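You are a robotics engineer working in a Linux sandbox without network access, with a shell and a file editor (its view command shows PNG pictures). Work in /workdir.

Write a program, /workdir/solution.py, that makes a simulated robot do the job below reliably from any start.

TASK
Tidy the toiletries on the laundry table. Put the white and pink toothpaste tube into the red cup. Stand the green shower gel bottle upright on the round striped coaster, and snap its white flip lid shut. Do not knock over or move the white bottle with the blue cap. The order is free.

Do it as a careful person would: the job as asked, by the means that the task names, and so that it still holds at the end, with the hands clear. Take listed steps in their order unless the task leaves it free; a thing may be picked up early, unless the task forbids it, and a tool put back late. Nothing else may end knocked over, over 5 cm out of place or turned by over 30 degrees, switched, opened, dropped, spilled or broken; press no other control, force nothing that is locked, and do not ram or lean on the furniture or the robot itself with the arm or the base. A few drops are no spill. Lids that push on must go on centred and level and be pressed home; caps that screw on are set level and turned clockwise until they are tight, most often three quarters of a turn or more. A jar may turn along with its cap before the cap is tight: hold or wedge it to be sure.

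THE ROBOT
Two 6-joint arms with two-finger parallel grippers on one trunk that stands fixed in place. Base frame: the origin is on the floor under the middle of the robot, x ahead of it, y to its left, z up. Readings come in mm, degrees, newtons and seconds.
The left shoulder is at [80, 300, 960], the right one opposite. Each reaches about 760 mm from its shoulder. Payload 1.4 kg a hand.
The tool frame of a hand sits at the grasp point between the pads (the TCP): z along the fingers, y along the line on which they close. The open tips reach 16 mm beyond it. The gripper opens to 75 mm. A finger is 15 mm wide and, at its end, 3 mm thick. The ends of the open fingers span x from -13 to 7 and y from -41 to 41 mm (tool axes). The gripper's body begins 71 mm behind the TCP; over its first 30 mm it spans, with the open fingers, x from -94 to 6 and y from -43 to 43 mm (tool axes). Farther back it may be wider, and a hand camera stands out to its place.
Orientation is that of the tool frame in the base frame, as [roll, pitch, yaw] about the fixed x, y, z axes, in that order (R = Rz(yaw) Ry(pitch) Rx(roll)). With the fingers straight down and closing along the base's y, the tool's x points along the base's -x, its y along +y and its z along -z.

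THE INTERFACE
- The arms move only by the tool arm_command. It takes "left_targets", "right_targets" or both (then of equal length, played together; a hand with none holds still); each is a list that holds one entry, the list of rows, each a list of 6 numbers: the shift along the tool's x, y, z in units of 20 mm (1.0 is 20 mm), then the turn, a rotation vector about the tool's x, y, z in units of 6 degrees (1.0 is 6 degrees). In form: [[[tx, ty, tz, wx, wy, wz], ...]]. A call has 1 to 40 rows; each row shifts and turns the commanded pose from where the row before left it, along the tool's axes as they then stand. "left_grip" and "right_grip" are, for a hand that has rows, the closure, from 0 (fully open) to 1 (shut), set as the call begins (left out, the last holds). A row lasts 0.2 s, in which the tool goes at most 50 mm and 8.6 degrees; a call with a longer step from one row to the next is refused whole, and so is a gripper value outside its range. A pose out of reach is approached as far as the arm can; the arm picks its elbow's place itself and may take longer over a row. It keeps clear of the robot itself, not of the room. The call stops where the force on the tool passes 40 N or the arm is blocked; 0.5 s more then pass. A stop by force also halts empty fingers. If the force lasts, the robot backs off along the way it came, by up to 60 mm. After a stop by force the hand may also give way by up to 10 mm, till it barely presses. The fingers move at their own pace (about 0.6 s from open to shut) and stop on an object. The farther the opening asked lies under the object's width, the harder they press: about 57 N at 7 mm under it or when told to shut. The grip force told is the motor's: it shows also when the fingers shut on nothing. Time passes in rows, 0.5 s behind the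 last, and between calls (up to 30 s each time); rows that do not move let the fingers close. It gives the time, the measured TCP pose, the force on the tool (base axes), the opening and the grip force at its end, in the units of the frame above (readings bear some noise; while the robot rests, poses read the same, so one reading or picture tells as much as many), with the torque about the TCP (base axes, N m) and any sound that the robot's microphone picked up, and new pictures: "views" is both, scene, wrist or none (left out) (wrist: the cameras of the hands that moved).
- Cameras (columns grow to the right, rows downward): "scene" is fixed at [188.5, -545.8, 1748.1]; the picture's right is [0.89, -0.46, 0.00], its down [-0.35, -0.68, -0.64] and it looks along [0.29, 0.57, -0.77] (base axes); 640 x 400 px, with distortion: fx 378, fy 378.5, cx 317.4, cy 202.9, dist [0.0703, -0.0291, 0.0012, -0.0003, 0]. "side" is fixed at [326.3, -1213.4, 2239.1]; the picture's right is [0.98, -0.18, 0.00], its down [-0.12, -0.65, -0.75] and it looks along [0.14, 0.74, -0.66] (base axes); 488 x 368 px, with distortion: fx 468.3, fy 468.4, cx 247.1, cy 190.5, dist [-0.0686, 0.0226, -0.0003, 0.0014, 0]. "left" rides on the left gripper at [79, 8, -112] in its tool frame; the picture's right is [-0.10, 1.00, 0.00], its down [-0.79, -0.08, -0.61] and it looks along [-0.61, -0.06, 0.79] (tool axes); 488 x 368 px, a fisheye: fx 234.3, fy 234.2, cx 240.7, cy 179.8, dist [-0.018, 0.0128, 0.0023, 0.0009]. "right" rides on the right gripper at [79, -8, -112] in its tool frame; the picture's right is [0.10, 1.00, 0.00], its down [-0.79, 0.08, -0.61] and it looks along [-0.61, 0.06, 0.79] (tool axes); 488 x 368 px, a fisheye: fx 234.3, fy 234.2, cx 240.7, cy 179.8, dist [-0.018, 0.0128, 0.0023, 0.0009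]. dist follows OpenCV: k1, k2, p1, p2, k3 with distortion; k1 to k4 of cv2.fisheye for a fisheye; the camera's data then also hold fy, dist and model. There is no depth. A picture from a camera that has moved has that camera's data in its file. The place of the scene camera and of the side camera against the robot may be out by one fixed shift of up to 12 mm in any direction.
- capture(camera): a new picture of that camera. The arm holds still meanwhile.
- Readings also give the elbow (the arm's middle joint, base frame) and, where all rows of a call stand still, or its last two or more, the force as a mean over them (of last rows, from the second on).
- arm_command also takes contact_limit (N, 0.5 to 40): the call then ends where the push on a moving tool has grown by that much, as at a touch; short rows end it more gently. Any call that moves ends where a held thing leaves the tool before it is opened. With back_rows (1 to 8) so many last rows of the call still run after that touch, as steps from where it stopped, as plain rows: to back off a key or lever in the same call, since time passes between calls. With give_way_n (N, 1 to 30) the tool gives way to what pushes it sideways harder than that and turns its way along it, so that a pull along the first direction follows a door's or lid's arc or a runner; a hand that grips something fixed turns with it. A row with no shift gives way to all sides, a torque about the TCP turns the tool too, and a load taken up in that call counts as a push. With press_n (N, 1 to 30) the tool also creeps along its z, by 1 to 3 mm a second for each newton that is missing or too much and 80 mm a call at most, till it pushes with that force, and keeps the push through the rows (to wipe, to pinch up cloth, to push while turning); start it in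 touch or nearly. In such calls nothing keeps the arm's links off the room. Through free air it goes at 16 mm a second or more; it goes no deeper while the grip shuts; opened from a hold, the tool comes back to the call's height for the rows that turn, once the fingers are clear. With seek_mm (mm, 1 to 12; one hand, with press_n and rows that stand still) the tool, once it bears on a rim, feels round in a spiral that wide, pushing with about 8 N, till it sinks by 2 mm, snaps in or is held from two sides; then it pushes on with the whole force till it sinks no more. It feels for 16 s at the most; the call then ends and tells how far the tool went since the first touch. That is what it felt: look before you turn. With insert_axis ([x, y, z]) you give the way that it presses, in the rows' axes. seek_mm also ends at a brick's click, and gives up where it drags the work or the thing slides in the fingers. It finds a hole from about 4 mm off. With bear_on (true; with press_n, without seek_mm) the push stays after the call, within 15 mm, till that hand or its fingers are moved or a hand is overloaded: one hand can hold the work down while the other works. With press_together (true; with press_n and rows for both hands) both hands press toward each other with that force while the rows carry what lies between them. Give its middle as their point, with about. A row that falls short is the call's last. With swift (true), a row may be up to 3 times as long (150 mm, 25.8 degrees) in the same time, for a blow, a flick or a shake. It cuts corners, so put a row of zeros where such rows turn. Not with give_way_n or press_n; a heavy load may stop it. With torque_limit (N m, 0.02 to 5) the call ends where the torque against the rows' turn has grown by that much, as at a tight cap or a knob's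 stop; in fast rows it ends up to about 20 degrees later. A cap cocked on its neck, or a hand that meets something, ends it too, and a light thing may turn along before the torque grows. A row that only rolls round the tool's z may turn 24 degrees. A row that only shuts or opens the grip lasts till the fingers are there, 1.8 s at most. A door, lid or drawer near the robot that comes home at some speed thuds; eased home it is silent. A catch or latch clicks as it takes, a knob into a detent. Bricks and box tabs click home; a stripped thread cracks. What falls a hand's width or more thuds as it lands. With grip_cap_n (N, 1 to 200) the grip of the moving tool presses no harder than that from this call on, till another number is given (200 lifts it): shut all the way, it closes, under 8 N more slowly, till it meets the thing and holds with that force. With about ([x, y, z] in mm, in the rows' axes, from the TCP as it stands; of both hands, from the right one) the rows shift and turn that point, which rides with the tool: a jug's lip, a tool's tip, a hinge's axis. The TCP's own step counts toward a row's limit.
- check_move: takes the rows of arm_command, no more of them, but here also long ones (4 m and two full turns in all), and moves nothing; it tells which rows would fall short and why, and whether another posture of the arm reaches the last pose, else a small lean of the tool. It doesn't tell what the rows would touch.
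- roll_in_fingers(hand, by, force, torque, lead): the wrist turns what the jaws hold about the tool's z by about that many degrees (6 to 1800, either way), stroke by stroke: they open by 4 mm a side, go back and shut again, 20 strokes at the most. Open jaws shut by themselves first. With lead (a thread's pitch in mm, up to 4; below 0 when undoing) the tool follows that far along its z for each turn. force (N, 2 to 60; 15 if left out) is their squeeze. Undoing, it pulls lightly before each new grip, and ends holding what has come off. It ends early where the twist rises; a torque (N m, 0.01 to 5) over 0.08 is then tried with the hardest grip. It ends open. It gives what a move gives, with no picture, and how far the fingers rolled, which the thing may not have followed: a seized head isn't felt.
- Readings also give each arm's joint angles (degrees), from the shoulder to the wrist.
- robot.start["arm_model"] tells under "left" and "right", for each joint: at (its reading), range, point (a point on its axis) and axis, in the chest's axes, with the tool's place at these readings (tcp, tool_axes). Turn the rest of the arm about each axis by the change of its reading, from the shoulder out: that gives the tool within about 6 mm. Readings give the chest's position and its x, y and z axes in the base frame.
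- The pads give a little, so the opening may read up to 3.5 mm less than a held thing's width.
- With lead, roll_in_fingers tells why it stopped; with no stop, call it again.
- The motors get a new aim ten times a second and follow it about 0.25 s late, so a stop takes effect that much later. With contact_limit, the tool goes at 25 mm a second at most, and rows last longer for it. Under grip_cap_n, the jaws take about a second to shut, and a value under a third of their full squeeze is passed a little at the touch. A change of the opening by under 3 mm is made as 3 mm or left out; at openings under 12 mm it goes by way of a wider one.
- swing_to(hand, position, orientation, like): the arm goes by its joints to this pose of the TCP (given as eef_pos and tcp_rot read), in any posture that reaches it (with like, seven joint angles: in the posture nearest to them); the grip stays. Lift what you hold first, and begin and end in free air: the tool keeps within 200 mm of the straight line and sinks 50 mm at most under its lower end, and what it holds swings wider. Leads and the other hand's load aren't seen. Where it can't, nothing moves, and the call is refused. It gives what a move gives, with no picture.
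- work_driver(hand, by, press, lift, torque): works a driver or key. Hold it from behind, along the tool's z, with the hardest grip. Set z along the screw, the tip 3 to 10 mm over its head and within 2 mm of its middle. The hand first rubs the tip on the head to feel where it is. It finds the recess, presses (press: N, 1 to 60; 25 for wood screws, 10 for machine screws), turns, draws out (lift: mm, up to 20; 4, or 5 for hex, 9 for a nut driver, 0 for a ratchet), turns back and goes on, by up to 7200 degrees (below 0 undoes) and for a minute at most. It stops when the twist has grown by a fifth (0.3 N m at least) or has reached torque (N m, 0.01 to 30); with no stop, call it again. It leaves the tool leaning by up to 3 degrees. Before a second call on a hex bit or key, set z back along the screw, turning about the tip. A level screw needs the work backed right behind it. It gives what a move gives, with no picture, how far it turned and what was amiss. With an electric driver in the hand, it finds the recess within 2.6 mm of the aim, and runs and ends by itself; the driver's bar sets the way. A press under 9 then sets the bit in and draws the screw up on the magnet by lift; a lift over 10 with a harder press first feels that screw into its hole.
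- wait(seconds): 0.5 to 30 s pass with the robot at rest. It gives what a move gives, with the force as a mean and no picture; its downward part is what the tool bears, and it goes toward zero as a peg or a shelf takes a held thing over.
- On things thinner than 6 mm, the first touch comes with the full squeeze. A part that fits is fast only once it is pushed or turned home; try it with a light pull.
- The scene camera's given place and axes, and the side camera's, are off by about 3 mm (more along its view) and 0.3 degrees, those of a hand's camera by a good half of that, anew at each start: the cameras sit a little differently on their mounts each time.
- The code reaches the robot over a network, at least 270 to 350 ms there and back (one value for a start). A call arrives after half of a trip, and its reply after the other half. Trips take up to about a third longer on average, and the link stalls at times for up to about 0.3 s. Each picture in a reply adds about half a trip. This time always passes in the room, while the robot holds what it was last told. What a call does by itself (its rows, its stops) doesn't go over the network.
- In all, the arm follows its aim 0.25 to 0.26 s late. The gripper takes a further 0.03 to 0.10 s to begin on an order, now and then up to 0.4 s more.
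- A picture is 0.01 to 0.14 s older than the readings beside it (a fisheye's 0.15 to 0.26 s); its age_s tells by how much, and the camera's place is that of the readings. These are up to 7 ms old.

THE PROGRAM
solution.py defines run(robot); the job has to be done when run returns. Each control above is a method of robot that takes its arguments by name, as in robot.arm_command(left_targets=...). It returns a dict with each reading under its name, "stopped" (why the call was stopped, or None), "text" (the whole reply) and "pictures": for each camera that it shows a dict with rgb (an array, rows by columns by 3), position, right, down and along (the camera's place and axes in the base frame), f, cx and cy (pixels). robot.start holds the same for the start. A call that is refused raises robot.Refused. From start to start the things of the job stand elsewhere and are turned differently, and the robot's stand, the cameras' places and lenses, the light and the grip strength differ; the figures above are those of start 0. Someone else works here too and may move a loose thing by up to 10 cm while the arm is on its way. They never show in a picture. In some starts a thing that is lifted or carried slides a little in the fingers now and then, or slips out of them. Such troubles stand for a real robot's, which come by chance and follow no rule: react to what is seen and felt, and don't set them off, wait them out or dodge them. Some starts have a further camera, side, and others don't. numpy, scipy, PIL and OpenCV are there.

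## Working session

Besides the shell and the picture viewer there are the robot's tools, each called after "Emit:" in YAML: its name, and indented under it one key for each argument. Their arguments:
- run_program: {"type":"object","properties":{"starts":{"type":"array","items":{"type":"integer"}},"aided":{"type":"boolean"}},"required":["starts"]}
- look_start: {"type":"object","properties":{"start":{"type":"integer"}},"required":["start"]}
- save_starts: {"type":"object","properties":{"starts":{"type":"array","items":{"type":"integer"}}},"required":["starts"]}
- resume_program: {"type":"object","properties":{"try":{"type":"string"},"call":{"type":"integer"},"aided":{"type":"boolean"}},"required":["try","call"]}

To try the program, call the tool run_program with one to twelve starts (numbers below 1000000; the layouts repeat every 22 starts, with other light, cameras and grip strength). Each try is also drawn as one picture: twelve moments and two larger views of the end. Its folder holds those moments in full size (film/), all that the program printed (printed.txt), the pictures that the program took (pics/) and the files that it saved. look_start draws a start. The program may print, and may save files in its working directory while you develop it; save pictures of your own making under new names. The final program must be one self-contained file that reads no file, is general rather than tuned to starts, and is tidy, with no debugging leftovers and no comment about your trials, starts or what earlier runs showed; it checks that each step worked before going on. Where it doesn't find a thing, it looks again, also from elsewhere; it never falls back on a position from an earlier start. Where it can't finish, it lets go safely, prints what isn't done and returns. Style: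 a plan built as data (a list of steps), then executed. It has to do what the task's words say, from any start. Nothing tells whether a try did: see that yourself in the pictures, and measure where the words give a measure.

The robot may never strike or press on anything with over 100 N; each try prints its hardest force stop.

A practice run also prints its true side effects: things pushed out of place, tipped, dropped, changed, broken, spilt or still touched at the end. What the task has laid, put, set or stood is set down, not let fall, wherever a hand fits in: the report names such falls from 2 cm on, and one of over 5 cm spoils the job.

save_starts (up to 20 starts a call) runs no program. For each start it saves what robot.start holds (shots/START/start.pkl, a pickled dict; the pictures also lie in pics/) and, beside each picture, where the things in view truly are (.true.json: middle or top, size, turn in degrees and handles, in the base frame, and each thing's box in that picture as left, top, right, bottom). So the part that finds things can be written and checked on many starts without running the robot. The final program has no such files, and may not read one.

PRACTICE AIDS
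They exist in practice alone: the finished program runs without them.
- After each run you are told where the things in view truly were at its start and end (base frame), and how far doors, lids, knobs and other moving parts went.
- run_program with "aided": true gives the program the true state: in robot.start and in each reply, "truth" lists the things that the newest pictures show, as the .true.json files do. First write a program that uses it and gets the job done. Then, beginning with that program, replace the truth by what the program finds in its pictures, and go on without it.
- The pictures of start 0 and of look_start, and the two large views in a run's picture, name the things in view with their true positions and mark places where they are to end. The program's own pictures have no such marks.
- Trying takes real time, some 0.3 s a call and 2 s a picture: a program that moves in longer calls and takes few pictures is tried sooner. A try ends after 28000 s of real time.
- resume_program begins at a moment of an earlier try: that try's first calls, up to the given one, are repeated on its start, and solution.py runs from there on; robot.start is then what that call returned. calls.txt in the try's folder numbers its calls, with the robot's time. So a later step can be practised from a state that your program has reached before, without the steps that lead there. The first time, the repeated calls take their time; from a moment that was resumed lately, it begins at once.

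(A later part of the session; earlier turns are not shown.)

```bash
cd /workdir && cat src/4_arm.py src/5_world.py
```

```text
# ---------------------------------------------------------------- the arms

BASES = {"left": np.array([60.0, 300, 960]), "right": np.array([60.0, -300, 960])}
SHOULDER, UPPER_ARM, FOREARM, WRIST_LINK = 20.0, 264.0, 252.2, 74.0
ELBOW_BEND = 13.76 * RAD                        # the elbow's reading when the arm is straight
WRIST_TO_TCP = np.array([44.0, 0, 166.4])
JOINT_RANGES = np.array([[-100, -88, 2, -88, -88, -118], [100, 118, 175, 88, 88, 118]]) * RAD
STIFFNESS = np.array([80, 80, 80, 10, 10, 10]) * 1000.0         # of the joints, N mm a radian
MOST_WIND_UP = 16 * RAD                         # beyond this a joint counts as blocked
LINK_RADIUS = 40.0
DROOP = 10.0                                    # the command lies about this far over the tool
FULLY_OPEN = 75.0
FINGERTIP = np.array([6.0, 0, 16])              # the lowest edge of the shut fingers

# Balls (x, y, z, radius) that cover a finger (y counted from its pad) and the rest of the hand.
FINGER_BALLS = np.array([(-3, 2, 9, 9), (-6, 6, -8, 11), (-7, 11, -28, 13), (-28, 9, -28, 12),
                         (-8, 16, -52, 15), (-35, 16, -52, 15), (-60, 15, -55, 15), (-82, 15, -58, 14)])
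HAND_BALLS = np.array([(x, y, -88, 22) for x in (-14, -44, -74) for y in (-23, 23)]
                      + [(-44, 0, z, 34) for z in (-125, -165, -205)]
                      + [(20, 0, -125, 12), (50, 0, -125, 12), (87, 0, -124, 23)])


def joint_angles(side, T):
    """Joint angles (radians) for poses of the tool, and how much reach is left over."""
    wrist = T[..., :3, 3] - T[..., :3, :3] @ WRIST_TO_TCP - BASES[side]
    x, z = T[..., :3, 0], T[..., :3, 2]
    ahead = unit(wrist * [1, 1, 0])
    sideways = np.arcsin(np.clip((z * np.cross(UP, ahead)).sum(-1), -1, 1))
    pitch = (np.arctan2((z * ahead).sum(-1), z[..., 2]) + np.pi / 3) % (2 * np.pi) - np.pi / 3
    out = (wrist * ahead).sum(-1) - SHOULDER - WRIST_LINK * np.sin(pitch)
    high = wrist[..., 2] - WRIST_LINK * np.cos(pitch)
    far = np.hypot(out, high)

    def corner(a, b, opposite):
        return np.arccos(np.clip((a * a + b * b - opposite ** 2) / (2 * a * b), -1, 1))

    shoulder = np.arctan2(out, high) - corner(UPPER_ARM, far, FOREARM)
    elbow = np.pi - corner(UPPER_ARM, FOREARM, far) + ELBOW_BEND
    unrolled = ahead * np.cos(pitch)[..., None] - UP * np.sin(pitch)[..., None]
    roll = np.arctan2((x * np.cross(z, unrolled)).sum(-1), (x * unrolled).sum(-1))
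    angles = [bearing(ahead) * RAD, shoulder, elbow, pitch - shoulder - elbow, sideways, roll]
    return np.stack(angles, -1), UPPER_ARM + FOREARM - far


def skeleton(side, angles):
    """For joint angles: a point on each joint's axis, the axes, and the tool's pose."""
    heading, shoulder, elbow, nod, sideways, roll = np.moveaxis(angles, -1, 0)[..., None]
    ahead = np.concatenate([np.cos(heading), np.sin(heading), 0 * heading], -1)
    across = np.cross(UP, ahead)

    def along(pitch):
        return ahead * np.sin(pitch) + UP * np.cos(pitch)

    pitch = shoulder + elbow + nod
    points = list(itertools.accumulate([
        BASES[side] + 0 * ahead, SHOULDER * ahead, UPPER_ARM * along(shoulder),
        FOREARM * along(shoulder + elbow - ELBOW_BEND), WRIST_LINK * along(pitch), 0 * ahead]))
    z = along(pitch) * np.cos(sideways) + across * np.sin(sideways)
    unrolled = along(pitch + np.pi / 2)
    x = unrolled * np.cos(roll) + np.cross(z, unrolled) * np.sin(roll)
    axes = np.stack([x, np.cross(z, x), z], -1)
    return (np.stack(points, -2), np.stack([UP + 0 * z, across, across, across, -unrolled, z], -2),
            pose(points[-1] + axes @ WRIST_TO_TCP, axes))


def links(points):
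    """Middles of balls along the upper arm and the forearm."""
    part = np.linspace(0, 1, 6)[:, None]
    return np.concatenate([points[..., i, None, :] * (1 - part) + points[..., i + 1, None, :] * part
                           for i in (1, 2)], -2)


def levers(side, T, point):
    """The torque on each joint for each newton that this point of the tool lifts."""
    points, axes, _ = skeleton(side, joint_angles(side, T)[0])
    place = T[..., :3, :3] @ point + T[..., :3, 3]
    return np.cross(axes, place[..., None, :] - points)[..., 2]


class Arm:
    """One arm. Its poses are true ones: the readings with the estimated errors taken out."""

    def __init__(self, robot, side):
        self.robot, self.side, self.base = robot, side, BASES[side]
        self.offsets = np.zeros(6)              # true joint angles less their readings
        self.rest = np.zeros(6)                 # what the offsets left unexplained at the last look
        self.held, self.grip = None, None       # the thing in the hand and its pose in the tool
        self.lift = 0.0                         # upward force that the command is set to exert
        self.clicks = 0
        self.take(robot.start)
        self.mount = inverse(self.reading) @ View(robot.start["pictures"][side], None).told

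    def take(self, reply):
        self.reply = reply
        self.reading = pose(reply[self.side + "_eef_pos"], turn("xyz", reply[self.side + "_tcp_rot"]))
        self.opening = reply[self.side + "_opening"]
        self.clicks += "click" in str(reply.get("heard"))

    def model(self):
        return skeleton(self.side, joint_angles(self.side, self.reading)[0] + self.offsets)

    @property
    def pose(self):
        return nudged(self.model()[2], self.rest)

    def angles_for(self, T, lift=0.0):
        """The joint angles to ask for so that the tool truly comes to T, exerting this lift.

        The joints are springs: they have to be wound up by the torque that they are to give.
        """
        point = FINGERTIP if self.held is None else apply(self.grip, self.held.kind["middle"] * UP)
        T = pose(T[..., :3, 3] - self.rest[:3], Rotation.from_rotvec(-self.rest[3:]).as_matrix() @ T[..., :3, :3])
        return joint_angles(self.side, T)[0] - self.offsets + lift * levers(self.side, T, point) / STIFFNESS

    def leeway(self, T, lift=0.0):
        """For poses of the tool: the least room left in reach (mm) and in the joints (degrees)."""
        T = shifted(T, DROOP * UP)
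        angles = self.angles_for(T, lift)
        room = np.minimum(angles - JOINT_RANGES[0], JOINT_RANGES[1] - angles) / RAD
        return np.minimum(joint_angles(self.side, T)[1], room.min(-1))

    def balls(self, T, opening):
        """Middles and radii of balls that cover fingers, hand and arm, for poses of the tool."""
        finger = FINGER_BALLS + [0, opening / 2, 0, 0]
        hand = np.concatenate([finger, finger * [1, -1, 1, 1], HAND_BALLS])
        points, axes, _ = skeleton(self.side, joint_angles(self.side, T)[0])
        motor = points[..., 4:5, :] + 68 * axes[..., 4:5, :]
        middles = np.concatenate([hand[:, :3] @ np.swapaxes(T[..., :3, :3], -1, -2) + T[..., None, :3, 3],
                                  motor, links(points)], -2)
        return middles, np.r_[hand[:, 3], np.full(middles.shape[-2] - len(hand), LINK_RADIUS)]

    def send(self, way, stride=25.0, still=1, lift=None, opening=None, **options):
        """Sends the tool through these poses, while the lift changes evenly to a new one.

        Gives the reason if the move ended early.
        """
        poses = [self.pose]
        for goal in way:
            poses += list(between(poses[-1], goal, stride, stride / 4))
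        lift = self.lift if lift is None else lift
        poses += [poses[-1]] * (int(abs(lift - self.lift)) + 2 - len(poses))
        lifts = np.linspace(self.lift, lift, len(poses))[:, None]
        last, *aims = skeleton(self.side, self.angles_for(np.array(poses), lifts))[2]
        rows = []
        for aim in aims:
            for T in between(last, aim, 45, 8):
                step, last = inverse(last) @ T, T
                twist = Rotation.from_matrix(step[:3, :3]).as_rotvec(degrees=True)
                rows.append(np.r_[step[:3, 3] / 20, twist / 6].tolist())
        rows += [[0.0] * 6] * still
        if opening is not None:
            options[self.side + "_grip"] = float(np.clip(1 - opening / FULLY_OPEN, 0, 1))
        self.lift = lift
        for first in range(0, len(rows), 40):
            reply = self.robot.arm_command(**{self.side + "_targets": [rows[first:first + 40]]}, **options)
            self.take(reply)
            if reply["stopped"]:
                self.lift = 0.0
                return reply["stopped"]
            if "out of reach" in reply["text"]:
                return "out of reach"
        return None

    def move(self, way, **options):
        stopped = self.send(way, **options)
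        if stopped:
            raise Trouble(f"the {self.side} arm stopped: {stopped}")

    def settle(self, goal, within=1.5):
        """Takes out what friction and droop have left between the tool and its goal."""
        for _ in range(3):
            if effort(self.pose, goal) > within:
                self.move([goal], stride=10)


# ---------------------------------------------------------------- what is where

STANDS = spread(40, 40, 0.5, 0.3, 0.3, 40)      # how freely a thing that rests is first fitted
LOOSE = spread(25, 25, 6, 10, 10, 25)           # the same for one that lies or leans
HELD = spread(6, 6, 8, 5, 5, 8)
WANDER = spread(1, 1, 0, 0, 0, 1.5)             # doubt added to a resting thing at each look
ARM_REST = spread(2, 2, 2, 0.45, 0.45, 0.45)    # error of a hand that joint offsets don't explain
SEARCH_GRID = np.stack(np.meshgrid(np.arange(280, 1020, 6.0), np.arange(-640, 560, 6.0), [0.0]), -1)[:, :, 0]


class FixedCamera:
    def __init__(self, name, picture):
        self.name, self.pose = name, View(picture, None).told


class World:
    """A Kalman filter over the poses of the things and fixed cameras and the arms' joint offsets."""

    def __init__(self, robot):
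        self.robot = robot
        self.arms = {side: Arm(robot, side) for side in BASES}
        self.things = {name: Thing(name) for name in KINDS}
        self.cameras = [FixedCamera(name, picture) for name, picture in robot.start["pictures"].items()
                        if name not in BASES]
        nodes = [*self.cameras, *self.arms.values(), *self.things.values()]
        self.slot = {node: np.arange(6) + 6 * i for i, node in enumerate(nodes)}
        self.doubt = np.eye(6 * len(nodes))
        for camera in self.cameras:
            self.forget(camera, spread(3.5, 3.5, 3.5, 0.35, 0.35, 0.35))
        for one, other in itertools.product(self.cameras, repeat=2):
            self.doubt[self.slot[one][:3], self.slot[other][:3]] += 6.0 ** 2
        for arm in self.arms.values():
            self.forget(arm, (np.array([2, 3, 3, 3.5, 3, 3.5]) * RAD) ** 2)
        self.views = {}

    def forget(self, node, variances):
        k = self.slot[node]
        self.doubt[k, :] = self.doubt[:, k] = 0
        self.doubt[k, k] = variances

    @property
    def known(self):
        return [thing for thing in self.things.values() if thing.pose is not None]

    def holder(self, thing):
        return next((arm for arm in self.arms.values() if arm.held is thing), None)

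    def look(self, *arms, pictures=None):
        """Takes in new pictures from the fixed cameras and from the hands of these arms."""
        sources = {**{camera.name: camera for camera in self.cameras}, **{arm.side: arm for arm in arms}}
        pictures = pictures or {name: self.robot.capture(camera=name)["pictures"][name] for name in sources}
        hiding = np.concatenate([links(arm.model()[0]) for arm in self.arms.values()])
        self.views = {}
        for name, source in sources.items():
            view = self.views[source] = View(pictures[name], hiding)
            if source in arms:
                source.reading = view.told @ inverse(source.mount)
            view.pose = source.pose @ source.mount if source in arms else source.pose

        for thing in self.known:
            arm = self.holder(thing)
            if arm:
                thing.pose = arm.pose @ arm.grip
                self.forget(thing, HELD)
            else:
                self.doubt[self.slot[thing], self.slot[thing]] += WANDER
        for arm in arms:
            if self.doubt[self.slot[arm][5], self.slot[arm][5]] > (2 * RAD) ** 2:
                self.align(arm)
        for thing in self.things.values():
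            self.track(thing)
        self.fuse((8, 6, 4, 3, 3))
        for thing in self.known:
            thing.seen = self.verdict(thing) > 0
            arm = self.holder(thing)
            if arm:
                arm.grip = inverse(arm.pose) @ thing.pose
        if self.things["bottle"].seen and self.things["bottle"].lid != 0:
            self.read_lid(self.things["bottle"])

    def match(self, thing, only=None):
        return sum(view.match(thing, self.known, only) for view in self.views.values())

    def merit(self, thing):
        """How much more speaks for the thing's pose than against it, in pixels of outline."""
        good, shown = self.match(thing)
        return good - 0.25 * shown

    def verdict(self, thing):
        """1 if the pictures bear out the thing's pose, -1 if they deny it, 0 if they don't show it."""
        good, shown = self.match(thing)
        right, area = sum(view.colour_match(thing, self.known) for view in self.views.values())
        if shown < 25:
            return 0
        return 1 if good > 0.3 * shown and right >= 0.45 * area - 5 else -1

    def fit(self, thing, start, freedom, reaches):
        """Fits the thing alone, from this pose; gives its merit there."""
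        thing.pose = start
        for reach in reaches:
            H, g = np.diag(1 / freedom), -difference(thing.pose, start) / freedom
            for view in self.views.values():
                more_H, more_g = edge_equations(view, thing, self.known, reach)
                H, g = H + more_H[:6, :6], g + more_g[:6]
            thing.pose = nudged(thing.pose, np.linalg.solve(H, g))
        return self.merit(thing)

    def track(self, thing):
        """Checks that the thing is where it was; if not, searches the table for it."""
        if thing.pose is not None and (self.holder(thing) or self.verdict(thing) >= 0):
            return
        before, tried = thing.pose, []
        if before is not None:
            tried.append((self.merit(thing) + 10, before, None))
        for start, freedom in self.guesses(thing):
            tried.append((self.fit(thing, start, freedom, (12, 8, 5, 4, 3)), thing.pose, freedom))
        thing.pose = before
        if tried:
            _, thing.pose, freedom = max(tried, key=lambda t: t[0])
            if freedom is not None and self.verdict(thing) > 0:
                self.forget(thing, freedom)
                return
        thing.pose = before

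    def guesses(self, thing):
        """Poses at which the thing's colours best agree with the pictures."""
        others = [other for other in self.known if other is not thing]
        colours = {view: {c: cv2.blur(view.colours[c], (3, 3)) for c in view.colours}
                   for view in self.views.values()}
        peaks = []
        for n, group in enumerate(thing.postures()):
            if n and thing.pose is None and any(value > 0.75 for value, *_ in peaks):
                break
            score = np.zeros(SEARCH_GRID.shape[:2], np.float32)
            for view in colours:
                score = np.maximum(score, 0.7 * score + 0.3 * (here := sum(
                    weight * view.read(colours[view][colour], view.pixels(SEARCH_GRID + apply(group[0], spot)))
                    for *spot, colour, weight in thing.kind["clues"])))
                score = np.maximum(score, here)
            for _ in range(1 if n else 4):
                at = np.unravel_index(score.argmax(), score.shape)
                peaks.append((score[at] + (0 if n else 0.15), SEARCH_GRID[at], group, LOOSE if n else STANDS))
                score[np.linalg.norm(SEARCH_GRID - SEARCH_GRID[at], axis=-1) < 45] = 0
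        peaks.sort(key=lambda peak: -peak[0])
        for value, place, group, freedom in peaks[:5]:
            if value > max(0.3, 0.5 * peaks[0][0]):
                yield from ((shifted(T, place), freedom) for T in group)

    def align(self, arm):
        """Roughly finds the joint offsets of an arm whose camera may still be degrees off."""
        view, freedom, tried = self.views[arm], spread(8, 8, 8, 4, 4, 4), []
        told = view.pose
        for x, y in ((0, 0), (4, 0), (-4, 0), (0, 4), (0, -4)):
            view.pose = told @ pose(axes=turn("xy", [x, y]))
            for reach in (24, 20, 14, 10, 6, 4, 3):
                H, g = np.diag(1 / freedom), -difference(view.pose, told) / freedom
                for thing in self.known:
                    more_H, more_g = edge_equations(view, thing, self.known, reach)
                    H, g = H + more_H[6:, 6:], g + more_g[6:]
                view.pose = nudged(view.pose, np.linalg.solve(H, g))
            tried.append((sum(view.match(thing, self.known)[0] for thing in self.known), view.pose))
        view.pose = max(tried, key=lambda t: t[0])[1]

    def fuse(self, reaches):
        """Fits all poses and offsets to the views together, and keeps what that has taught."""
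        size = len(self.doubt)
        arms = [source for source in self.views if isinstance(source, Arm)]
        slot = {**self.slot, **{view: self.slot[source] for source, view in self.views.items()},
                **{self.views[arm]: size + 6 * i + np.arange(6) for i, arm in enumerate(arms)}}
        prior, moved = np.linalg.inv(self.doubt), np.zeros(size)
        for reach in reaches:
            H, g = np.zeros((size + 6 * len(arms),) * 2), np.zeros(size + 6 * len(arms))
            H[:size, :size], g[:size] = prior, -prior @ moved
            for view, thing in itertools.product(self.views.values(), self.known):
                k = np.r_[slot[thing], slot[view]]
                more_H, more_g = edge_equations(view, thing, self.known, reach)
                H[np.ix_(k, k)] += more_H
                g[k] += more_g
            for arm in arms:
                view, (points, axes, tool) = self.views[arm], arm.model()
                k = np.r_[slot[arm], slot[view]]
                slope = np.c_[np.r_[np.cross(axes, view.eye - points).T, axes.T], -np.eye(6)]
                H[np.ix_(k, k)] += slope.T @ (slope / ARM_REST[:, None])
                g[k] += slope.T @ (difference(view.pose, tool @ arm.mount) / ARM_REST)
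            step = np.linalg.solve(H, g)
            moved += step[:size]
            for node in [*self.cameras, *self.known, *self.views.values()]:
                node.pose = nudged(node.pose, step[slot[node]])
            for arm in self.arms.values():
                arm.offsets = arm.offsets + step[slot[arm]]
        self.doubt = np.linalg.inv(H)[:size, :size]
        for arm in arms:
            arm.rest = difference(self.views[arm].pose @ inverse(arm.mount), arm.model()[2])

    def read_lid(self, bottle):
        """Finds on which side the lid is hinged and how far it is open."""
        first, tried = bottle.pose, []
        for flip, angle in itertools.product((0, 180), range(5, 125, 5)):
            bottle.pose, bottle.lid = first @ pose(axes=turn("z", flip)), angle
            good, shown = self.match(bottle, SHAPES["lid"])
            tried.append((good - 0.2 * shown, bottle.pose, angle, flip))
        _, bottle.pose, bottle.lid, _ = max(tried, key=lambda t: t[0])
```

```bash
cd /workdir && cat src/6_ways.py src/7_choices.py src/8_work.py src/9_plan.py
```

```text
# ---------------------------------------------------------------- finding a way

class Room:
    """Tells how clear a pose is and finds ways between poses."""

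    def __init__(self, world):
        self.world, self.random = world, np.random.default_rng(1)
        self.low = self.high = None             # corners of the part of the table that is in use

    def note_table(self):
        places = np.array([thing.place for thing in self.world.known]).reshape(-1, 3)
        self.low, self.high = places.min(0, initial=1000), places.max(0, initial=-1000)

    def furniture(self, points):
        """Distances to the table and to the zones beside, behind and above the work."""
        x, y, z = np.moveaxis(points, -1, 0)
        left, right = max(420, self.high[1] + 130), min(-385, self.low[1] - 115)
        return [z - TABLE + 5, left - y, 890 - x,
                np.maximum.reduce([y - right, 340 - x, z - 1180]),
                np.maximum.reduce([left - 100 - y, 240 - x, 1285 - z]),
                np.maximum(690 - x, 1285 - z)]

    def clearance(self, arm, tools, opening, load=None, ignore=()):
        """For poses of the tool: how far the arm and its load (thing, grip) keep from all else."""
        middles, radii = arm.balls(tools, opening)
        if load is not None:
            thing, grip = load
            skin = apply(grip, thing.skin()) @ np.swapaxes(tools[..., :3, :3], -1, -2) + tools[..., None, :3, 3]
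            middles, radii = np.concatenate([middles, skin], -2), np.r_[radii, np.zeros(skin.shape[-2])]
            ignore = (*ignore, thing)
        gaps = self.furniture(middles)
        gaps += [thing.distance(middles) for thing in self.world.known if thing not in ignore]
        other = next(other for other in self.world.arms.values() if other is not arm)
        centres, sizes = other.balls(other.pose, FULLY_OPEN)
        gaps.append((cdist(middles.reshape(-1, 3), centres) - sizes - 10).min(1).reshape(gaps[0].shape))
        return (np.min(gaps, 0) - radii).min(-1)

    def stopovers(self, arm, start, goal):
        """Poses that a way from start to goal might pass through."""
        ends, count = np.array([start, goal]), 60
        near = [shifted(backed(ends, back), up * UP) for back in (0, 60) for up in (0, 40, 110)][1:]
        part = self.random.uniform(0, 1, count)
        line = between(start, goal, 5, 2)
        some = line[(part * len(line)).astype(int)]
        places = some[:, :3, 3] + self.random.uniform([-130, -130, 0], [60, 130, 1], (count, 3)) \
            + np.outer(self.random.uniform(0, 1, count) ** 2, [0, 0, 230])
        heading = bearing(places - arm.base) + self.random.uniform(-35, 35, count)
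        if arm.held is None:
            axes = pointing(heading, self.random.uniform(10, 70, count))
        else:
            now = bearing(some[:, :3, 1]) - 90
            axes = np.array([turn("z", angle) for angle in heading - now]) @ some[:, :3, :3]
        poses = np.concatenate([*near, pose(places, axes)])
        return poses[np.linalg.norm((poses[:, :3, 3] - arm.base)[:, :2], axis=1) > 170]

    def way(self, arm, goal, opening):
        """Poses that lead the tool to the goal, as clear of everything as can be had."""
        start, load = arm.pose, arm.held and (arm.held, arm.grip)
        ends = np.array([start, goal])
        end_gaps, end_leeway = self.clearance(arm, ends, opening, load), arm.leeway(ends, arm.lift)

        def passable(poses, margin):
            away = effort(poses[:, None], ends)
            return ((self.clearance(arm, poses, opening, load) > (end_gaps - 2 + 0.2 * away).min(1, initial=margin))
                    & (arm.leeway(poses, arm.lift) > (end_leeway - 0.5 + 0.03 * away).min(1, initial=3)))

        for margin in (28, 28, 18, 10):
            nodes = self.stopovers(arm, start, goal)
            nodes = np.concatenate([ends, nodes[passable(nodes, margin)]])
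            height = np.maximum(nodes[:, 2, 3] - ends[:, 2, 3].min(), 0) * (load is not None)
            cost = effort(nodes[:, None], nodes) * (1 + np.add.outer(height, height) / 150) + 30
            checked = set()
            while True:
                total, before = dijkstra(cost, indices=1, return_predecessors=True)
                if total[0] > 1e5:
                    break
                path = [0]
                while path[-1] != 1:
                    path.append(before[path[-1]])
                for a, b in set(zip(path, path[1:])) - checked:
                    checked.add((a, b))
                    if not passable(between(nodes[a], nodes[b], 12, 4), margin).all():
                        cost[a, b] = cost[b, a] = 1e6
                        break
                else:
                    return list(nodes[path[1:]])
        raise Trouble(f"no clear way for the {arm.side} arm")


# ---------------------------------------------------------------- where to grip, where to let go

Aims = namedtuple("Aims", "final entry cost support")   # poses of a thing; it comes in by entry
Carry = namedtuple("Carry", "cost arm grasp")
Release = namedtuple("Release", "cost final entry")     # poses of the tool
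STAND_OFF = 65.0                                        # the hand comes and goes straight this far
HOVER = 25.0
FOLDED = 20                                             # a lid open no wider can be pressed from above
NEAR = 14.0                                             # a pose this near needs no new look


def standing_on(place, support=None):
    """Aims that stand a thing upright at this place."""
    final = pose(place, [turn("z", yaw) for yaw in range(0, 360, 10)])
    return Aims(final, shifted(final, HOVER * UP), np.zeros(len(final)), support)


def on_coaster(world, arm):
    coaster = world.things["coaster"]
    return standing_on(apply(coaster.pose, 8 * UP), coaster)


def in_cup(world, arm):
    """Aims that slide the tube into the cup: upright, or leaning to the arm to spare its reach."""
    cup = world.things["cup"]
    heading = bearing(cup.place - arm.base)
    final, entry, cost = [], [], []
    for lean, off_middle, depth, price in ((0, 0, 81, 0), (8, 5, 80, 4), (15, 10, 77, 10),
                                           (22, 12, 66, 22), (30, 12, 52, 45)):
        mouth = cup.pose @ pose(axes=turn("z", heading - bearing(cup.pose[:3, 0]))) \
            @ pose([-off_middle, 0, 89.5], turn("y", -lean))
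        for yaw in range(0, 360, 10):
            T = mouth @ pose(axes=turn("z", yaw))
            final.append(backed(T, depth / np.cos(lean * RAD)))
            entry.append(backed(T, -18 - 17 * np.tan(lean * RAD)))
            cost.append(price)
    return Aims(np.array(final), np.array(entry), np.array(cost), cup)


def grasps(thing):
    """Poses of the tool in which its fingers can shut on the thing, and what speaks against each."""
    heights = (168,) if thing.name == "bottle" else (112, 124)
    heading, dip, height = grid(np.arange(0, 360, 10.0), np.arange(0, 65, 7.5), heights)
    tools = pose(apply(thing.pose, np.outer(height, UP)), pointing(heading, dip))
    askew = np.degrees(np.arccos(np.clip(abs(tools[:, :3, 1] @ thing.pose[:3, 1]), 0, 1)))
    if thing.name == "bottle":
        return tools, 12 * ramp(askew, 35, 10) + abs(dip - 25) / 5
    cost = askew / 2 + abs(dip - 25) / 5 + (height - 112) / 4
    return tools[askew < 36], cost[askew < 36]


def tightness(leeway, gap):
    """What speaks against poses that leave little leeway or clearance."""
    return np.where((leeway > 2) & (gap > 6), 25 * ramp(leeway, 18, 0) ** 2 + 40 * ramp(gap, 35, 5) ** 2, np.inf)


def detour(start, poses):
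    """What speaks against going to these poses rather than staying at the start."""
    way = effort(start, poses)
    return way / 25 + 5 * ramp(way, NEAR, 2 * NEAR)


def best_release(room, arm, thing, grip, aims, start, limit=np.inf):
    """The best way to bring the thing, so held, to one of the aims, or None."""
    final, entry = aims.final @ inverse(grip), aims.entry @ inverse(grip)
    leeway = np.minimum.reduce([arm.leeway(final), arm.leeway(entry, thing.kind["weight"]),
                                arm.leeway(backed(final, STAND_OFF))])
    cost = aims.cost + detour(start, entry)
    k = np.flatnonzero(cost + tightness(leeway, np.inf) < limit)
    k = k[np.argsort((cost + tightness(leeway, np.inf))[k])[:25]]
    if not len(k):
        return None
    ways = np.array([final[k], entry[k], backed(final[k], STAND_OFF)])
    gap = np.minimum(room.clearance(arm, ways, 60, ignore=[thing]).min(0),
                     room.clearance(arm, shifted(entry[k], 30 * UP), 0, (thing, grip)))
    cost = cost[k] + tightness(leeway[k], gap)
    best = k[cost.argmin()]
    return Release(cost.min(), final[best], entry[best]) if cost.min() < limit else None


def best_carry(room, thing, goal):
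    """The best arm and grasp with which to bring the thing to its goal, or None."""
    best = Carry(np.inf, None, None)
    tools, own_cost = grasps(thing)
    for arm in room.world.arms.values():
        ways = np.array([tools, backed(tools, STAND_OFF), shifted(tools, HOVER * UP)])
        leeway = np.minimum(arm.leeway(ways).min(0), arm.leeway(ways[2], thing.kind["weight"]))
        k = np.flatnonzero(leeway > 2)
        if not len(k):
            continue
        gap = room.clearance(arm, ways[:, k], FULLY_OPEN, ignore=[thing]).min(0)
        cost = own_cost[k] + tightness(leeway[k], gap) + detour(arm.pose, ways[1, k])
        aims = goal(room.world, arm)
        for grasp, so_far in zip(tools[k[cost.argsort()]], np.sort(cost)):
            if so_far >= best.cost:
                break
            grip = inverse(grasp) @ thing.pose
            release = best_release(room, arm, thing, grip, aims, grasp, best.cost - so_far)
            if release:
                best = Carry(so_far + release.cost, arm, grasp)
    return best if best.arm else None


def lid_arc(bottle, axes, angles):
    """Poses of the tool whose fingertips lie on the outside of the lid at these angles."""
    tips = apply(bottle.pose, [HINGE + turn("x", -angle) @ [0, -29, 7.4] for angle in angles])
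    return pose(tips[:, None] - axes @ FINGERTIP, axes)


def behind_lid(bottle, axes):
    """Poses from which the fingertips start to push the lid."""
    if bottle.lid <= FOLDED:
        return shifted(lid_arc(bottle, axes, [0])[0], 25 * UP)
    outward = bottle.pose[:3, :3] @ turn("x", -bottle.lid) @ UP
    return shifted(lid_arc(bottle, axes, [bottle.lid])[0], 35 * outward)


def best_push(room, bottle):
    """The arm, and the pose from which, that can press hardest on the lid, or None."""
    found = []
    for arm in room.world.arms.values():
        aside, dip = grid(np.arange(-60, 61, 10.0), np.arange(15, 61, 5.0))
        axes = pointing(bearing(bottle.place - arm.base) + aside, dip)
        start = behind_lid(bottle, axes)
        ways = np.array([*lid_arc(bottle, axes, [0, 60]), start, shifted(start, 15 * UP)])
        leeway = np.minimum(arm.leeway(ways).min(0), arm.leeway(ways[0], -28) + 2)
        gap = room.clearance(arm, ways, 0, ignore=[bottle]).min(0)
        strength = MOST_WIND_UP / abs(levers(arm.side, ways[0], FINGERTIP) / STIFFNESS).max(-1)
        cost = (tightness(leeway, gap) / 3 - np.minimum(strength, 30) + abs(aside) / 20
                + detour(arm.pose, start) / 3)
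        found.append((cost.min(), arm, start[cost.argmin()]))
    cost, arm, start = min(found, key=lambda option: option[0])
    return (arm, start) if cost < np.inf else None


# ---------------------------------------------------------------- doing the work

class Worker:
    def __init__(self, robot):
        self.world = World(robot)
        self.room = Room(self.world)
        self.arms = list(self.world.arms.values())
        self.bottle, self.tube = self.world.things["bottle"], self.world.things["tube"]
        self.lid_clicked = False

    def travel(self, arm, goal, opening=None):
        way = self.room.way(arm, goal, arm.opening if opening is None else opening)
        arm.move(way, opening=opening, stride=25 if arm.held is None else 16)

    def park(self, arm):
        goal = pose(arm.base + [200, 0, 170], pointing(-arm.base[1] / 15, 50))
        if effort(arm.pose, goal) > 40:
            self.travel(arm, goal)

    def approach(self, choose, opening=None):
        """Goes to the pose that choose names and looks from there, until the choice stays the same."""
        for visit in range(8):
            arm, ready, choice = choose()
            if visit and effort(arm.pose, ready) < NEAR:
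                arm.settle(ready)
                return arm, choice
            for other in self.arms:
                if other is not arm:
                    self.park(other)
            self.travel(arm, ready, opening)
            self.world.look(arm)
        raise Trouble("the things don't keep still")

    # ------------------------------------------------------------ looking

    def all_found(self):
        return all(thing.pose is not None for thing in self.world.things.values())

    def survey(self):
        if not self.world.known:
            self.world.look()
            self.room.note_table()
        for arm in self.arms:
            self.park(arm)
        self.world.look(*self.arms)
        self.room.note_table()

    # ------------------------------------------------------------ the lid

    def choose_push(self):
        push = best_push(self.room, self.bottle)
        if push is None:
            raise Trouble("no arm reaches the lid")
        return *push, push[1][None, :3, :3]

    def fold_lid(self):
        arm, axes = self.approach(self.choose_push, opening=0)
        if self.bottle.lid > FOLDED:
            arc = lid_arc(self.bottle, axes, np.arange(self.bottle.lid, 9, -10))[:, 0]
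            arm.move(arc, stride=6)
            arm.settle(arc[-1], within=3)
            arm.move([shifted(arc[-1], 20 * UP)], stride=10)
            self.world.look(arm)

    def press_lid(self):
        arm, axes = self.approach(self.choose_push, opening=0)
        touch = lid_arc(self.bottle, axes, [4])[0, 0]
        arm.settle(shifted(touch, 6 * UP))
        arm.move([touch], stride=4)
        clicks = arm.clicks
        for force in range(2, 34, 2):
            here = shifted(touch, (arm.pose[2, 3] - touch[2, 3]) * UP)
            stopped = arm.send([here], lift=-force, still=2)
            off = arm.pose[:3, 3] - touch[:3, 3]
            if stopped or arm.clicks > clicks or np.hypot(*off[:2]) > 10 or off[2] < -10 - force / 2:
                break
        arm.move([], lift=0)
        arm.move([shifted(arm.pose, 40 * UP)], stride=10)
        self.lid_clicked = arm.clicks > clicks
        if self.lid_clicked:
            self.bottle.lid = 0
        self.world.look(arm)

    # ------------------------------------------------------------ carrying

    def take_up(self, thing, goal):
        def choose():
            carry = best_carry(self.room, thing, goal)
            if carry is None:
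                raise Trouble(f"no arm can carry the {thing.name} there")
            return carry.arm, backed(carry.grasp, STAND_OFF), carry.grasp

        arm, grasp = self.approach(choose, opening=FULLY_OPEN)
        arm.move([backed(grasp, 25)], stride=12)
        arm.settle(backed(grasp, 25), within=3)
        arm.move([grasp], stride=8)
        arm.settle(grasp)
        arm.move([], opening=0, still=8, grip_cap_n=thing.kind["squeeze"])
        if arm.opening < 2:
            raise Trouble(f"the fingers missed the {thing.name}")
        arm.held, arm.grip = thing, inverse(arm.pose) @ thing.pose
        raised = shifted(arm.pose, HOVER * UP)
        arm.move([], lift=thing.kind["weight"])
        arm.move([raised], stride=8)
        arm.settle(raised, within=5)
        self.world.look(arm)
        return arm

    def set_down(self, arm, goal):
        thing = arm.held

        def choose():
            release = best_release(self.room, arm, thing, arm.grip, goal(self.world, arm), arm.pose)
            if release is None:
                raise Trouble(f"the {thing.name} can't be put there as it is held")
            return arm, release.entry, release

        _, release = self.approach(choose)
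        almost = shifted(release.final, 4 * UP)
        arm.move([almost], stride=8)
        arm.settle(almost, within=2.5)
        arm.move([shifted(release.final, -1 * UP)], lift=0, stride=4, still=2)
        thing.pose = arm.pose @ arm.grip
        arm.move([], opening=min(arm.opening + 40, FULLY_OPEN), still=3)
        arm.held = None
        self.world.forget(thing, HELD)
        arm.move([backed(shifted(arm.pose, 4 * UP), STAND_OFF)], stride=10)
        self.world.look(arm)

    def carry(self, thing, goal):
        self.set_down(self.take_up(thing, goal), goal)

    def bottle_on_coaster(self):
        foot = apply(inverse(self.world.things["coaster"].pose), self.bottle.place)
        return self.bottle.lean < 6 and np.hypot(*foot[:2]) < 20

    def tube_in_cup(self):
        foot = apply(inverse(self.world.things["cup"].pose), self.tube.place)
        return self.tube.lean < 45 and np.hypot(*foot[:2]) < 35 and foot[2] < 50


# ---------------------------------------------------------------- the plan

Step = namedtuple("Step", "goal do done")

PLAN = [
    Step("find the things", Worker.survey, lambda w: w.all_found()),
    Step("fold the flip lid down", Worker.fold_lid, lambda w: w.lid_clicked or w.bottle.lid <= FOLDED),
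    Step("snap the flip lid shut", Worker.press_lid, lambda w: w.lid_clicked),
    Step("stand the gel bottle on the coaster", lambda w: w.carry(w.bottle, on_coaster), Worker.bottle_on_coaster),
    Step("put the toothpaste tube into the cup", lambda w: w.carry(w.tube, in_cup), Worker.tube_in_cup),
]


def run(robot):
    worker = Worker(robot)
    for step in PLAN:
        for attempt in range(3):
            if step.done(worker):
                break
            try:
                step.do(worker)
            except Trouble as trouble:
                print(f"{step.goal}: {trouble}")
                return
    worker.survey()
    for step in PLAN:
        print("done:" if step.done(worker) else "NOT done:", step.goal)
```

```bash
cd /workdir && cat dev/log.py dev/xlib.py dev/t1.py dev/t2.py cam.py && ls runs | tail -20
```

```text
# ---- development logging (not part of the final program)
import pickle, copy, sys, time
_log=open('log.txt','w',buffering=1)
def L(*a): print(*a,file=_log)
_looks=[]
class _Spy:
    def __init__(s,r): s.r=r; s.start=r.start; s.n=0; s.truth=tr(r.start); s.pics={}; s.t=0
    def capture(s,**k):
        o=s.r.capture(**k); s.n+=1; s.truth.update(tr(o)); s.fresh.update(tr(o)); s.pics[k['camera']]=s.n; return o
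    def arm_command(s,**k):
        o=s.r.arm_command(**k); s.n+=1; s.t=o['t']; return o
    def __getattr__(s,n): return getattr(s.r,n)
def snapshot(w):
    d=dict(doubt=w.doubt.copy(),cams={c.name:c.pose.copy() for c in w.cameras})
    d['things']={n:{k:copy.deepcopy(v) for k,v in vars(t).items() if k!='kind'} for n,t in w.things.items()}
    d['arms']={n:{k:(v.name if isinstance(v,Thing) else copy.deepcopy(v)) for k,v in vars(a).items() if k not in('robot','reply')} for n,a in w.arms.items()}
    return d
def errs(w,T):
    o=''
    for n,t in w.things.items():
        if t.pose is None: o+=' | %s LOST'%n[:3]; continue
        o+=' | %s%s'%(n[:3],'' if t.seen else '?')
        if NAMES[n] in T:
            q=T[NAMES[n]]; e=apply(t.pose,{'bottle':87.5,'tube':82.3,'cup':44.7,'coaster':4,'cleaner':103}[n]*UP)-q['centre']
            o+=' %.0f %.0f %.0f'%tuple(e+0.01)
            if n in('bottle','tube'): o+=' l%.0f/%s'%(t.lean,q['tilt'])
        else: o+=' @%.0f %.0f %.0f l%.0f'%(*t.place,t.lean)
    return o+' | lid %s/%s'%(w.things['bottle'].lid,T.get('shower gel bottle flip lid',{}).get('now'))
_look=World.look
def look(w,*arms,**k):
    r=w.robot; r.pics={}; r.fresh={}; before=snapshot(w); t0=time.process_time()
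    out=_look(w,*arms,**k)
    _looks.append(dict(before=before,arms=[a.side for a in arms],pics=r.pics,truth=r.fresh)); pickle.dump(_looks,open('looks.pkl','wb'))
    L('LOOK%d #%d %s %.1fs'%(len(_looks)-1,r.n,''.join(a.side[0] for a in arms),time.process_time()-t0)+errs(w,r.fresh))
    return out
World.look=look
_send=Arm.send
def send(a,way,**k):
    st=_send(a,way,**k); e=difference(a.pose,way[-1]) if len(way) else np.zeros(6)
    L('   %s#%d t%.0f %s n%d'%(a.side[0],a.robot.n,a.robot.t,sys._getframe(2 if sys._getframe(1).f_code.co_name=='move' else 1).f_code.co_name,len(way)),a.pose[:3,3].round().astype(int),'e',e[:3],'%.1f'%(np.linalg.norm(e[3:])/RAD),'lift',a.lift,'Fz',a.reply[a.side+'_wrist_force'][2],'op',a.opening,a.reply[a.side+'_grasp_force'],brief(a.reply))
    return st
Arm.send=send
_run=run
def run(robot): _run(_Spy(robot))

np.set_printoptions(precision=1,suppress=True,linewidth=200)
NAMES={'bottle':'shower gel bottle','tube':'toothpaste tube','cup':'glazed cup','coaster':'beaded coaster','cleaner':'cream cleaner'}
def tr(reply): return {t['name']:t for t in reply.get('truth',[])}
def brief(r): return ' / '.join(l for l in r['text'].split('\n') if not l.startswith(('right_','left_','chest','t:','left joints','right joints')))
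def say(tag,arm,goal=None):
    r=arm.reply; e=difference(arm.pose,arm.pose if goal is None else goal)
    print(tag,arm.side[0],'t',r['t'],'at',arm.pose[:3,3],'err',e[:3],e[3:]/RAD,'F',arm.force,'op',arm.opening,r[arm.side+'_grasp_force'],brief(r))
def seed(w,reply):
    T=tr(reply)
    for n,t in w.things.items():
        if NAMES[n] in T:
            t.pose=pose(list(T[NAMES[n]]['centre'][:2])+[900],turn('z',T[NAMES[n]]['yaw'])); w.forget(t,spread(.5,.5,.5,.3,.3,1))
def state(reply,which='B'):
    T=tr(reply); o=''
    for k,n in (('B','shower gel bottle'),('T','toothpaste tube'),('C','glazed cup')):
        if n in T and k in which: o+=' %s%s y%d tilt %s'%(k,[int(v) for v in T[n]['centre']],T[n]['yaw'],T[n]['tilt'])
    if 'shower gel bottle flip lid' in T: o+=' lid %s'%T['shower gel bottle flip lid']['now']
    return o
def report(w,*arms):
    for a in arms: print('   offs',a.offsets/RAD,'rest',a.rest[:3],a.rest[3:]/RAD,'true-read',a.pose[:3,3]-a.reading[:3,3],[(t.name[:3],)+tuple(int(x) for x in w.views[a].match(t,w.known)) for t in w.known], 'lid',w.things['bottle'].lid)
def settle(arm,goal,n=2,**kw):
    for i in range(n):
        if apart(arm.pose,goal)[0]<1.2: break
        arm.send([goal],still=1,**kw)
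import sys,time; sys.path[:0]=['/workdir']
from cam import *
import glob as G
for f in sorted(G.glob('/workdir/src/[1-5]*.py')): exec(compile(open(f).read(),f,'exec'))
NAMES={'bottle':'shower gel bottle','tube':'toothpaste tube','cup':'glazed cup','coaster':'beaded coaster','cleaner':'cream cleaner'}
class R0:
    def __init__(s,d): s.start=d
if __name__=='__main__':
  for s in range(int(sys.argv[1]),int(sys.argv[2])):
    d=load(s); T=truth(s)
    if len(sys.argv)>3: d['pictures'].pop('side')
    w=World(R0(d)); t0=time.process_time(); w.look(pictures=d['pictures']); o='%2d %.1fs'%(s,time.process_time()-t0)
    for n,t in w.things.items():
        if t.pose is None: o+=' | %s LOST'%n; continue
        e=t.place[:2]-T[NAMES[n]]['centre'][:2]; g,sh=w.match(t)
        o+=' | %s %3.0f %3.0f %.2f%s'%(n[:3],*e,g/max(sh,1),'' if t.seen else '?')
        if n in('bottle','tube'): o+=' y%4.0f%s'%((bearing(t.pose[:3,0])-T[NAMES[n]]['yaw']+180)%360-180,' LYING' if t.lean>10 else '')
    print(o,'lid',w.things['bottle'].lid)
# offline: plans from true places for saved starts
import sys,time; sys.path[:0]=['/workdir']
from cam import *
import glob as G
for f in sorted(G.glob('/workdir/src/[1-9]*.py')): exec(compile(open(f).read(),f,'exec'))
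np.set_printoptions(precision=1,suppress=True,linewidth=200)
NAMES={'bottle':'shower gel bottle','tube':'toothpaste tube','cup':'glazed cup','coaster':'beaded coaster','cleaner':'cream cleaner'}
class R0:
    def __init__(s,d): s.start=d
def hd(arm,T): 
    z=T[:3,2]; return '%s h%4.0f d%3.0f'%(arm.side[0],(bearing(z)-bearing(T[:3,3]-arm.base)+180)%360-180,-np.degrees(np.arcsin(z[2])))
def true_world(s):
    d=load(s); T=truth(s); w=World(R0(d))
    for n,t in w.things.items(): t.pose=pose(T[NAMES[n]]['centre'][:2]+[900],turn('z',T[NAMES[n]]['yaw']))
    w.things['bottle'].lid=70; room=Room(w); room.note_table(); return w,room
if __name__=='__main__':
  for s in range(int(sys.argv[1]),int(sys.argv[2])):
    w,room=true_world(s); t0=time.process_time(); o='%2d'%s
    for a in w.arms.values():
        g=pose(a.base+[200,0,170],pointing(0,50))
        try: o+=' park%d'%len(room.way(a,g,75))
        except Trouble as e: o+=' NOPARK'
        a.reading=g
    B=w.things['bottle']; p=best_push(room,B)
    if p: T=lid_arc(B,p[1][None,:3,:3],[0])[0,0]; o+=' | lid '+hd(p[0],T)+' %2.0fN'%(MOST_WIND_UP/abs(levers(p[0].side,T,FINGERTIP)/STIFFNESS).max())
    else: o+=' | NOPUSH'
    B.lid=0
    for t,goal in ((B,on_coaster),(w.things['tube'],in_cup)):
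        c=best_carry(room,t,goal)
        if not c: o+=' | %s NONE'%t.name; continue
        a=c.arm; grip=inverse(c.grasp)@t.pose; r=best_release(room,a,t,grip,goal(w,a),c.grasp); home=a.reading
        o+=' | %s c%3.0f %s -> %s'%(t.name[:3],c.cost,hd(a,c.grasp),hd(a,r.final))
        try:
            n=len(room.way(a,backed(c.grasp,STAND_OFF),75)); a.reading=shifted(c.grasp,HOVER*UP); a.held,a.grip=t,grip
            way=room.way(a,r.entry,20); o+=' way %d,%d up%3.0f'%(n,len(way),max(T[2,3] for T in way)-c.grasp[2,3])
        except Trouble as e: o+=' NOWAY'
        a.held=None; a.reading=home; t.pose=r.final@grip; o+=' lean%2.0f lw%2.0f'%(t.lean,min(a.leeway(r.final),a.leeway(r.entry)))
    print(o,'%.1fs'%(time.process_time()-t0))
import numpy as np, cv2, pickle, json, glob
def load(s): return pickle.load(open(f'shots/{s}/start.pkl','rb'))
def truth(s):
    T={}
    for f in glob.glob(f'shots/{s}/pics/*.true.json'):
        for t in json.load(open(f))['things']: T[t['name']]=t
    return T
def proj(p,P):
    P=np.asarray(P,float); R=np.array([p['right'],p['down'],p['along']])
    c=(P-np.asarray(p['position']))@R.T
    k=p['dist']
    if p['model']=='fisheye':
        r=np.hypot(c[...,0],c[...,1])+1e-9; th=np.arctan2(r,c[...,2]); t2=th*th
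        d=th*(1+t2*(k[0]+t2*(k[1]+t2*(k[2]+t2*k[3]))))/r
        x,y=c[...,0]*d,c[...,1]*d
    else:
        a,b=c[...,0]/c[...,2],c[...,1]/c[...,2]; r2=a*a+b*b; g=1+r2*(k[0]+r2*(k[1]+r2*k[4]))
        x=a*g+2*k[2]*a*b+k[3]*(r2+2*a*a); y=b*g+k[2]*(r2+2*b*b)+2*k[3]*a*b
    return np.stack([p['f']*x+p['cx'],p['fy']*y+p['cy']],-1)
def crop(im,c,h,w=None,k=4,gam=1.0):
    w=w or h
    M=np.array([[k,0,-k*(c[0]-w)],[0,k,-k*(c[1]-h)]],float)
    o=cv2.warpAffine(im,M,(int(2*w*k),int(2*h*k)),flags=cv2.INTER_CUBIC)
    if gam!=1: o=(255*(o/255.)**gam).astype(np.uint8)
    return o
def pic(f):
    p=json.load(open(f[:-4]+'.json')); p['rgb']=cv2.imread(f)[:,:,::-1].copy()
    for k in ('position','right','down','along','dist'): p[k]=np.array(p[k],float)
    return p
def sheet(ims,n,out,scale=1):
    h=max(i.shape[0] for i in ims); w=max(i.shape[1] for i in ims)
    ims=[cv2.copyMakeBorder(i,0,h-i.shape[0],0,w-i.shape[1],0) for i in ims]
    while len(ims)%n: ims.append(np.zeros_like(ims[0]))
    o=np.vstack([np.hstack(ims[i:i+n]) for i in range(0,len(ims),n)])
    if scale!=1: o=cv2.resize(o,None,fx=scale,fy=scale,interpolation=cv2.INTER_AREA)
    cv2.imwrite(out,o)
def rectify(p,P,span,size=(300,560),up=(0,0,1.)):
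    C=p['position']; d=np.asarray(P,float)-C; D=np.linalg.norm(d); d/=D
    r=np.cross(d,up); r/=np.linalg.norm(r); u=np.cross(r,d)
    k=span/size[1]
    x,y=np.meshgrid((np.arange(size[0])-size[0]/2)*k,(size[1]/2-np.arange(size[1]))*k)
    uv=proj(p,np.asarray(P)+x[...,None]*r+y[...,None]*u).astype(np.float32)
    return cv2.remap(p['rgb'][:,:,::-1],uv[...,0],uv[...,1],cv2.INTER_CUBIC)
004_start17
004_start7
005_start0
006_start0
007_start0
008_start0
009_start0
010_start0
010_start1
010_start2
011_start0
012_start10
012_start12
012_start3
012_start4
012_start5
012_start6
012_start8
012_start9
013_start0
```

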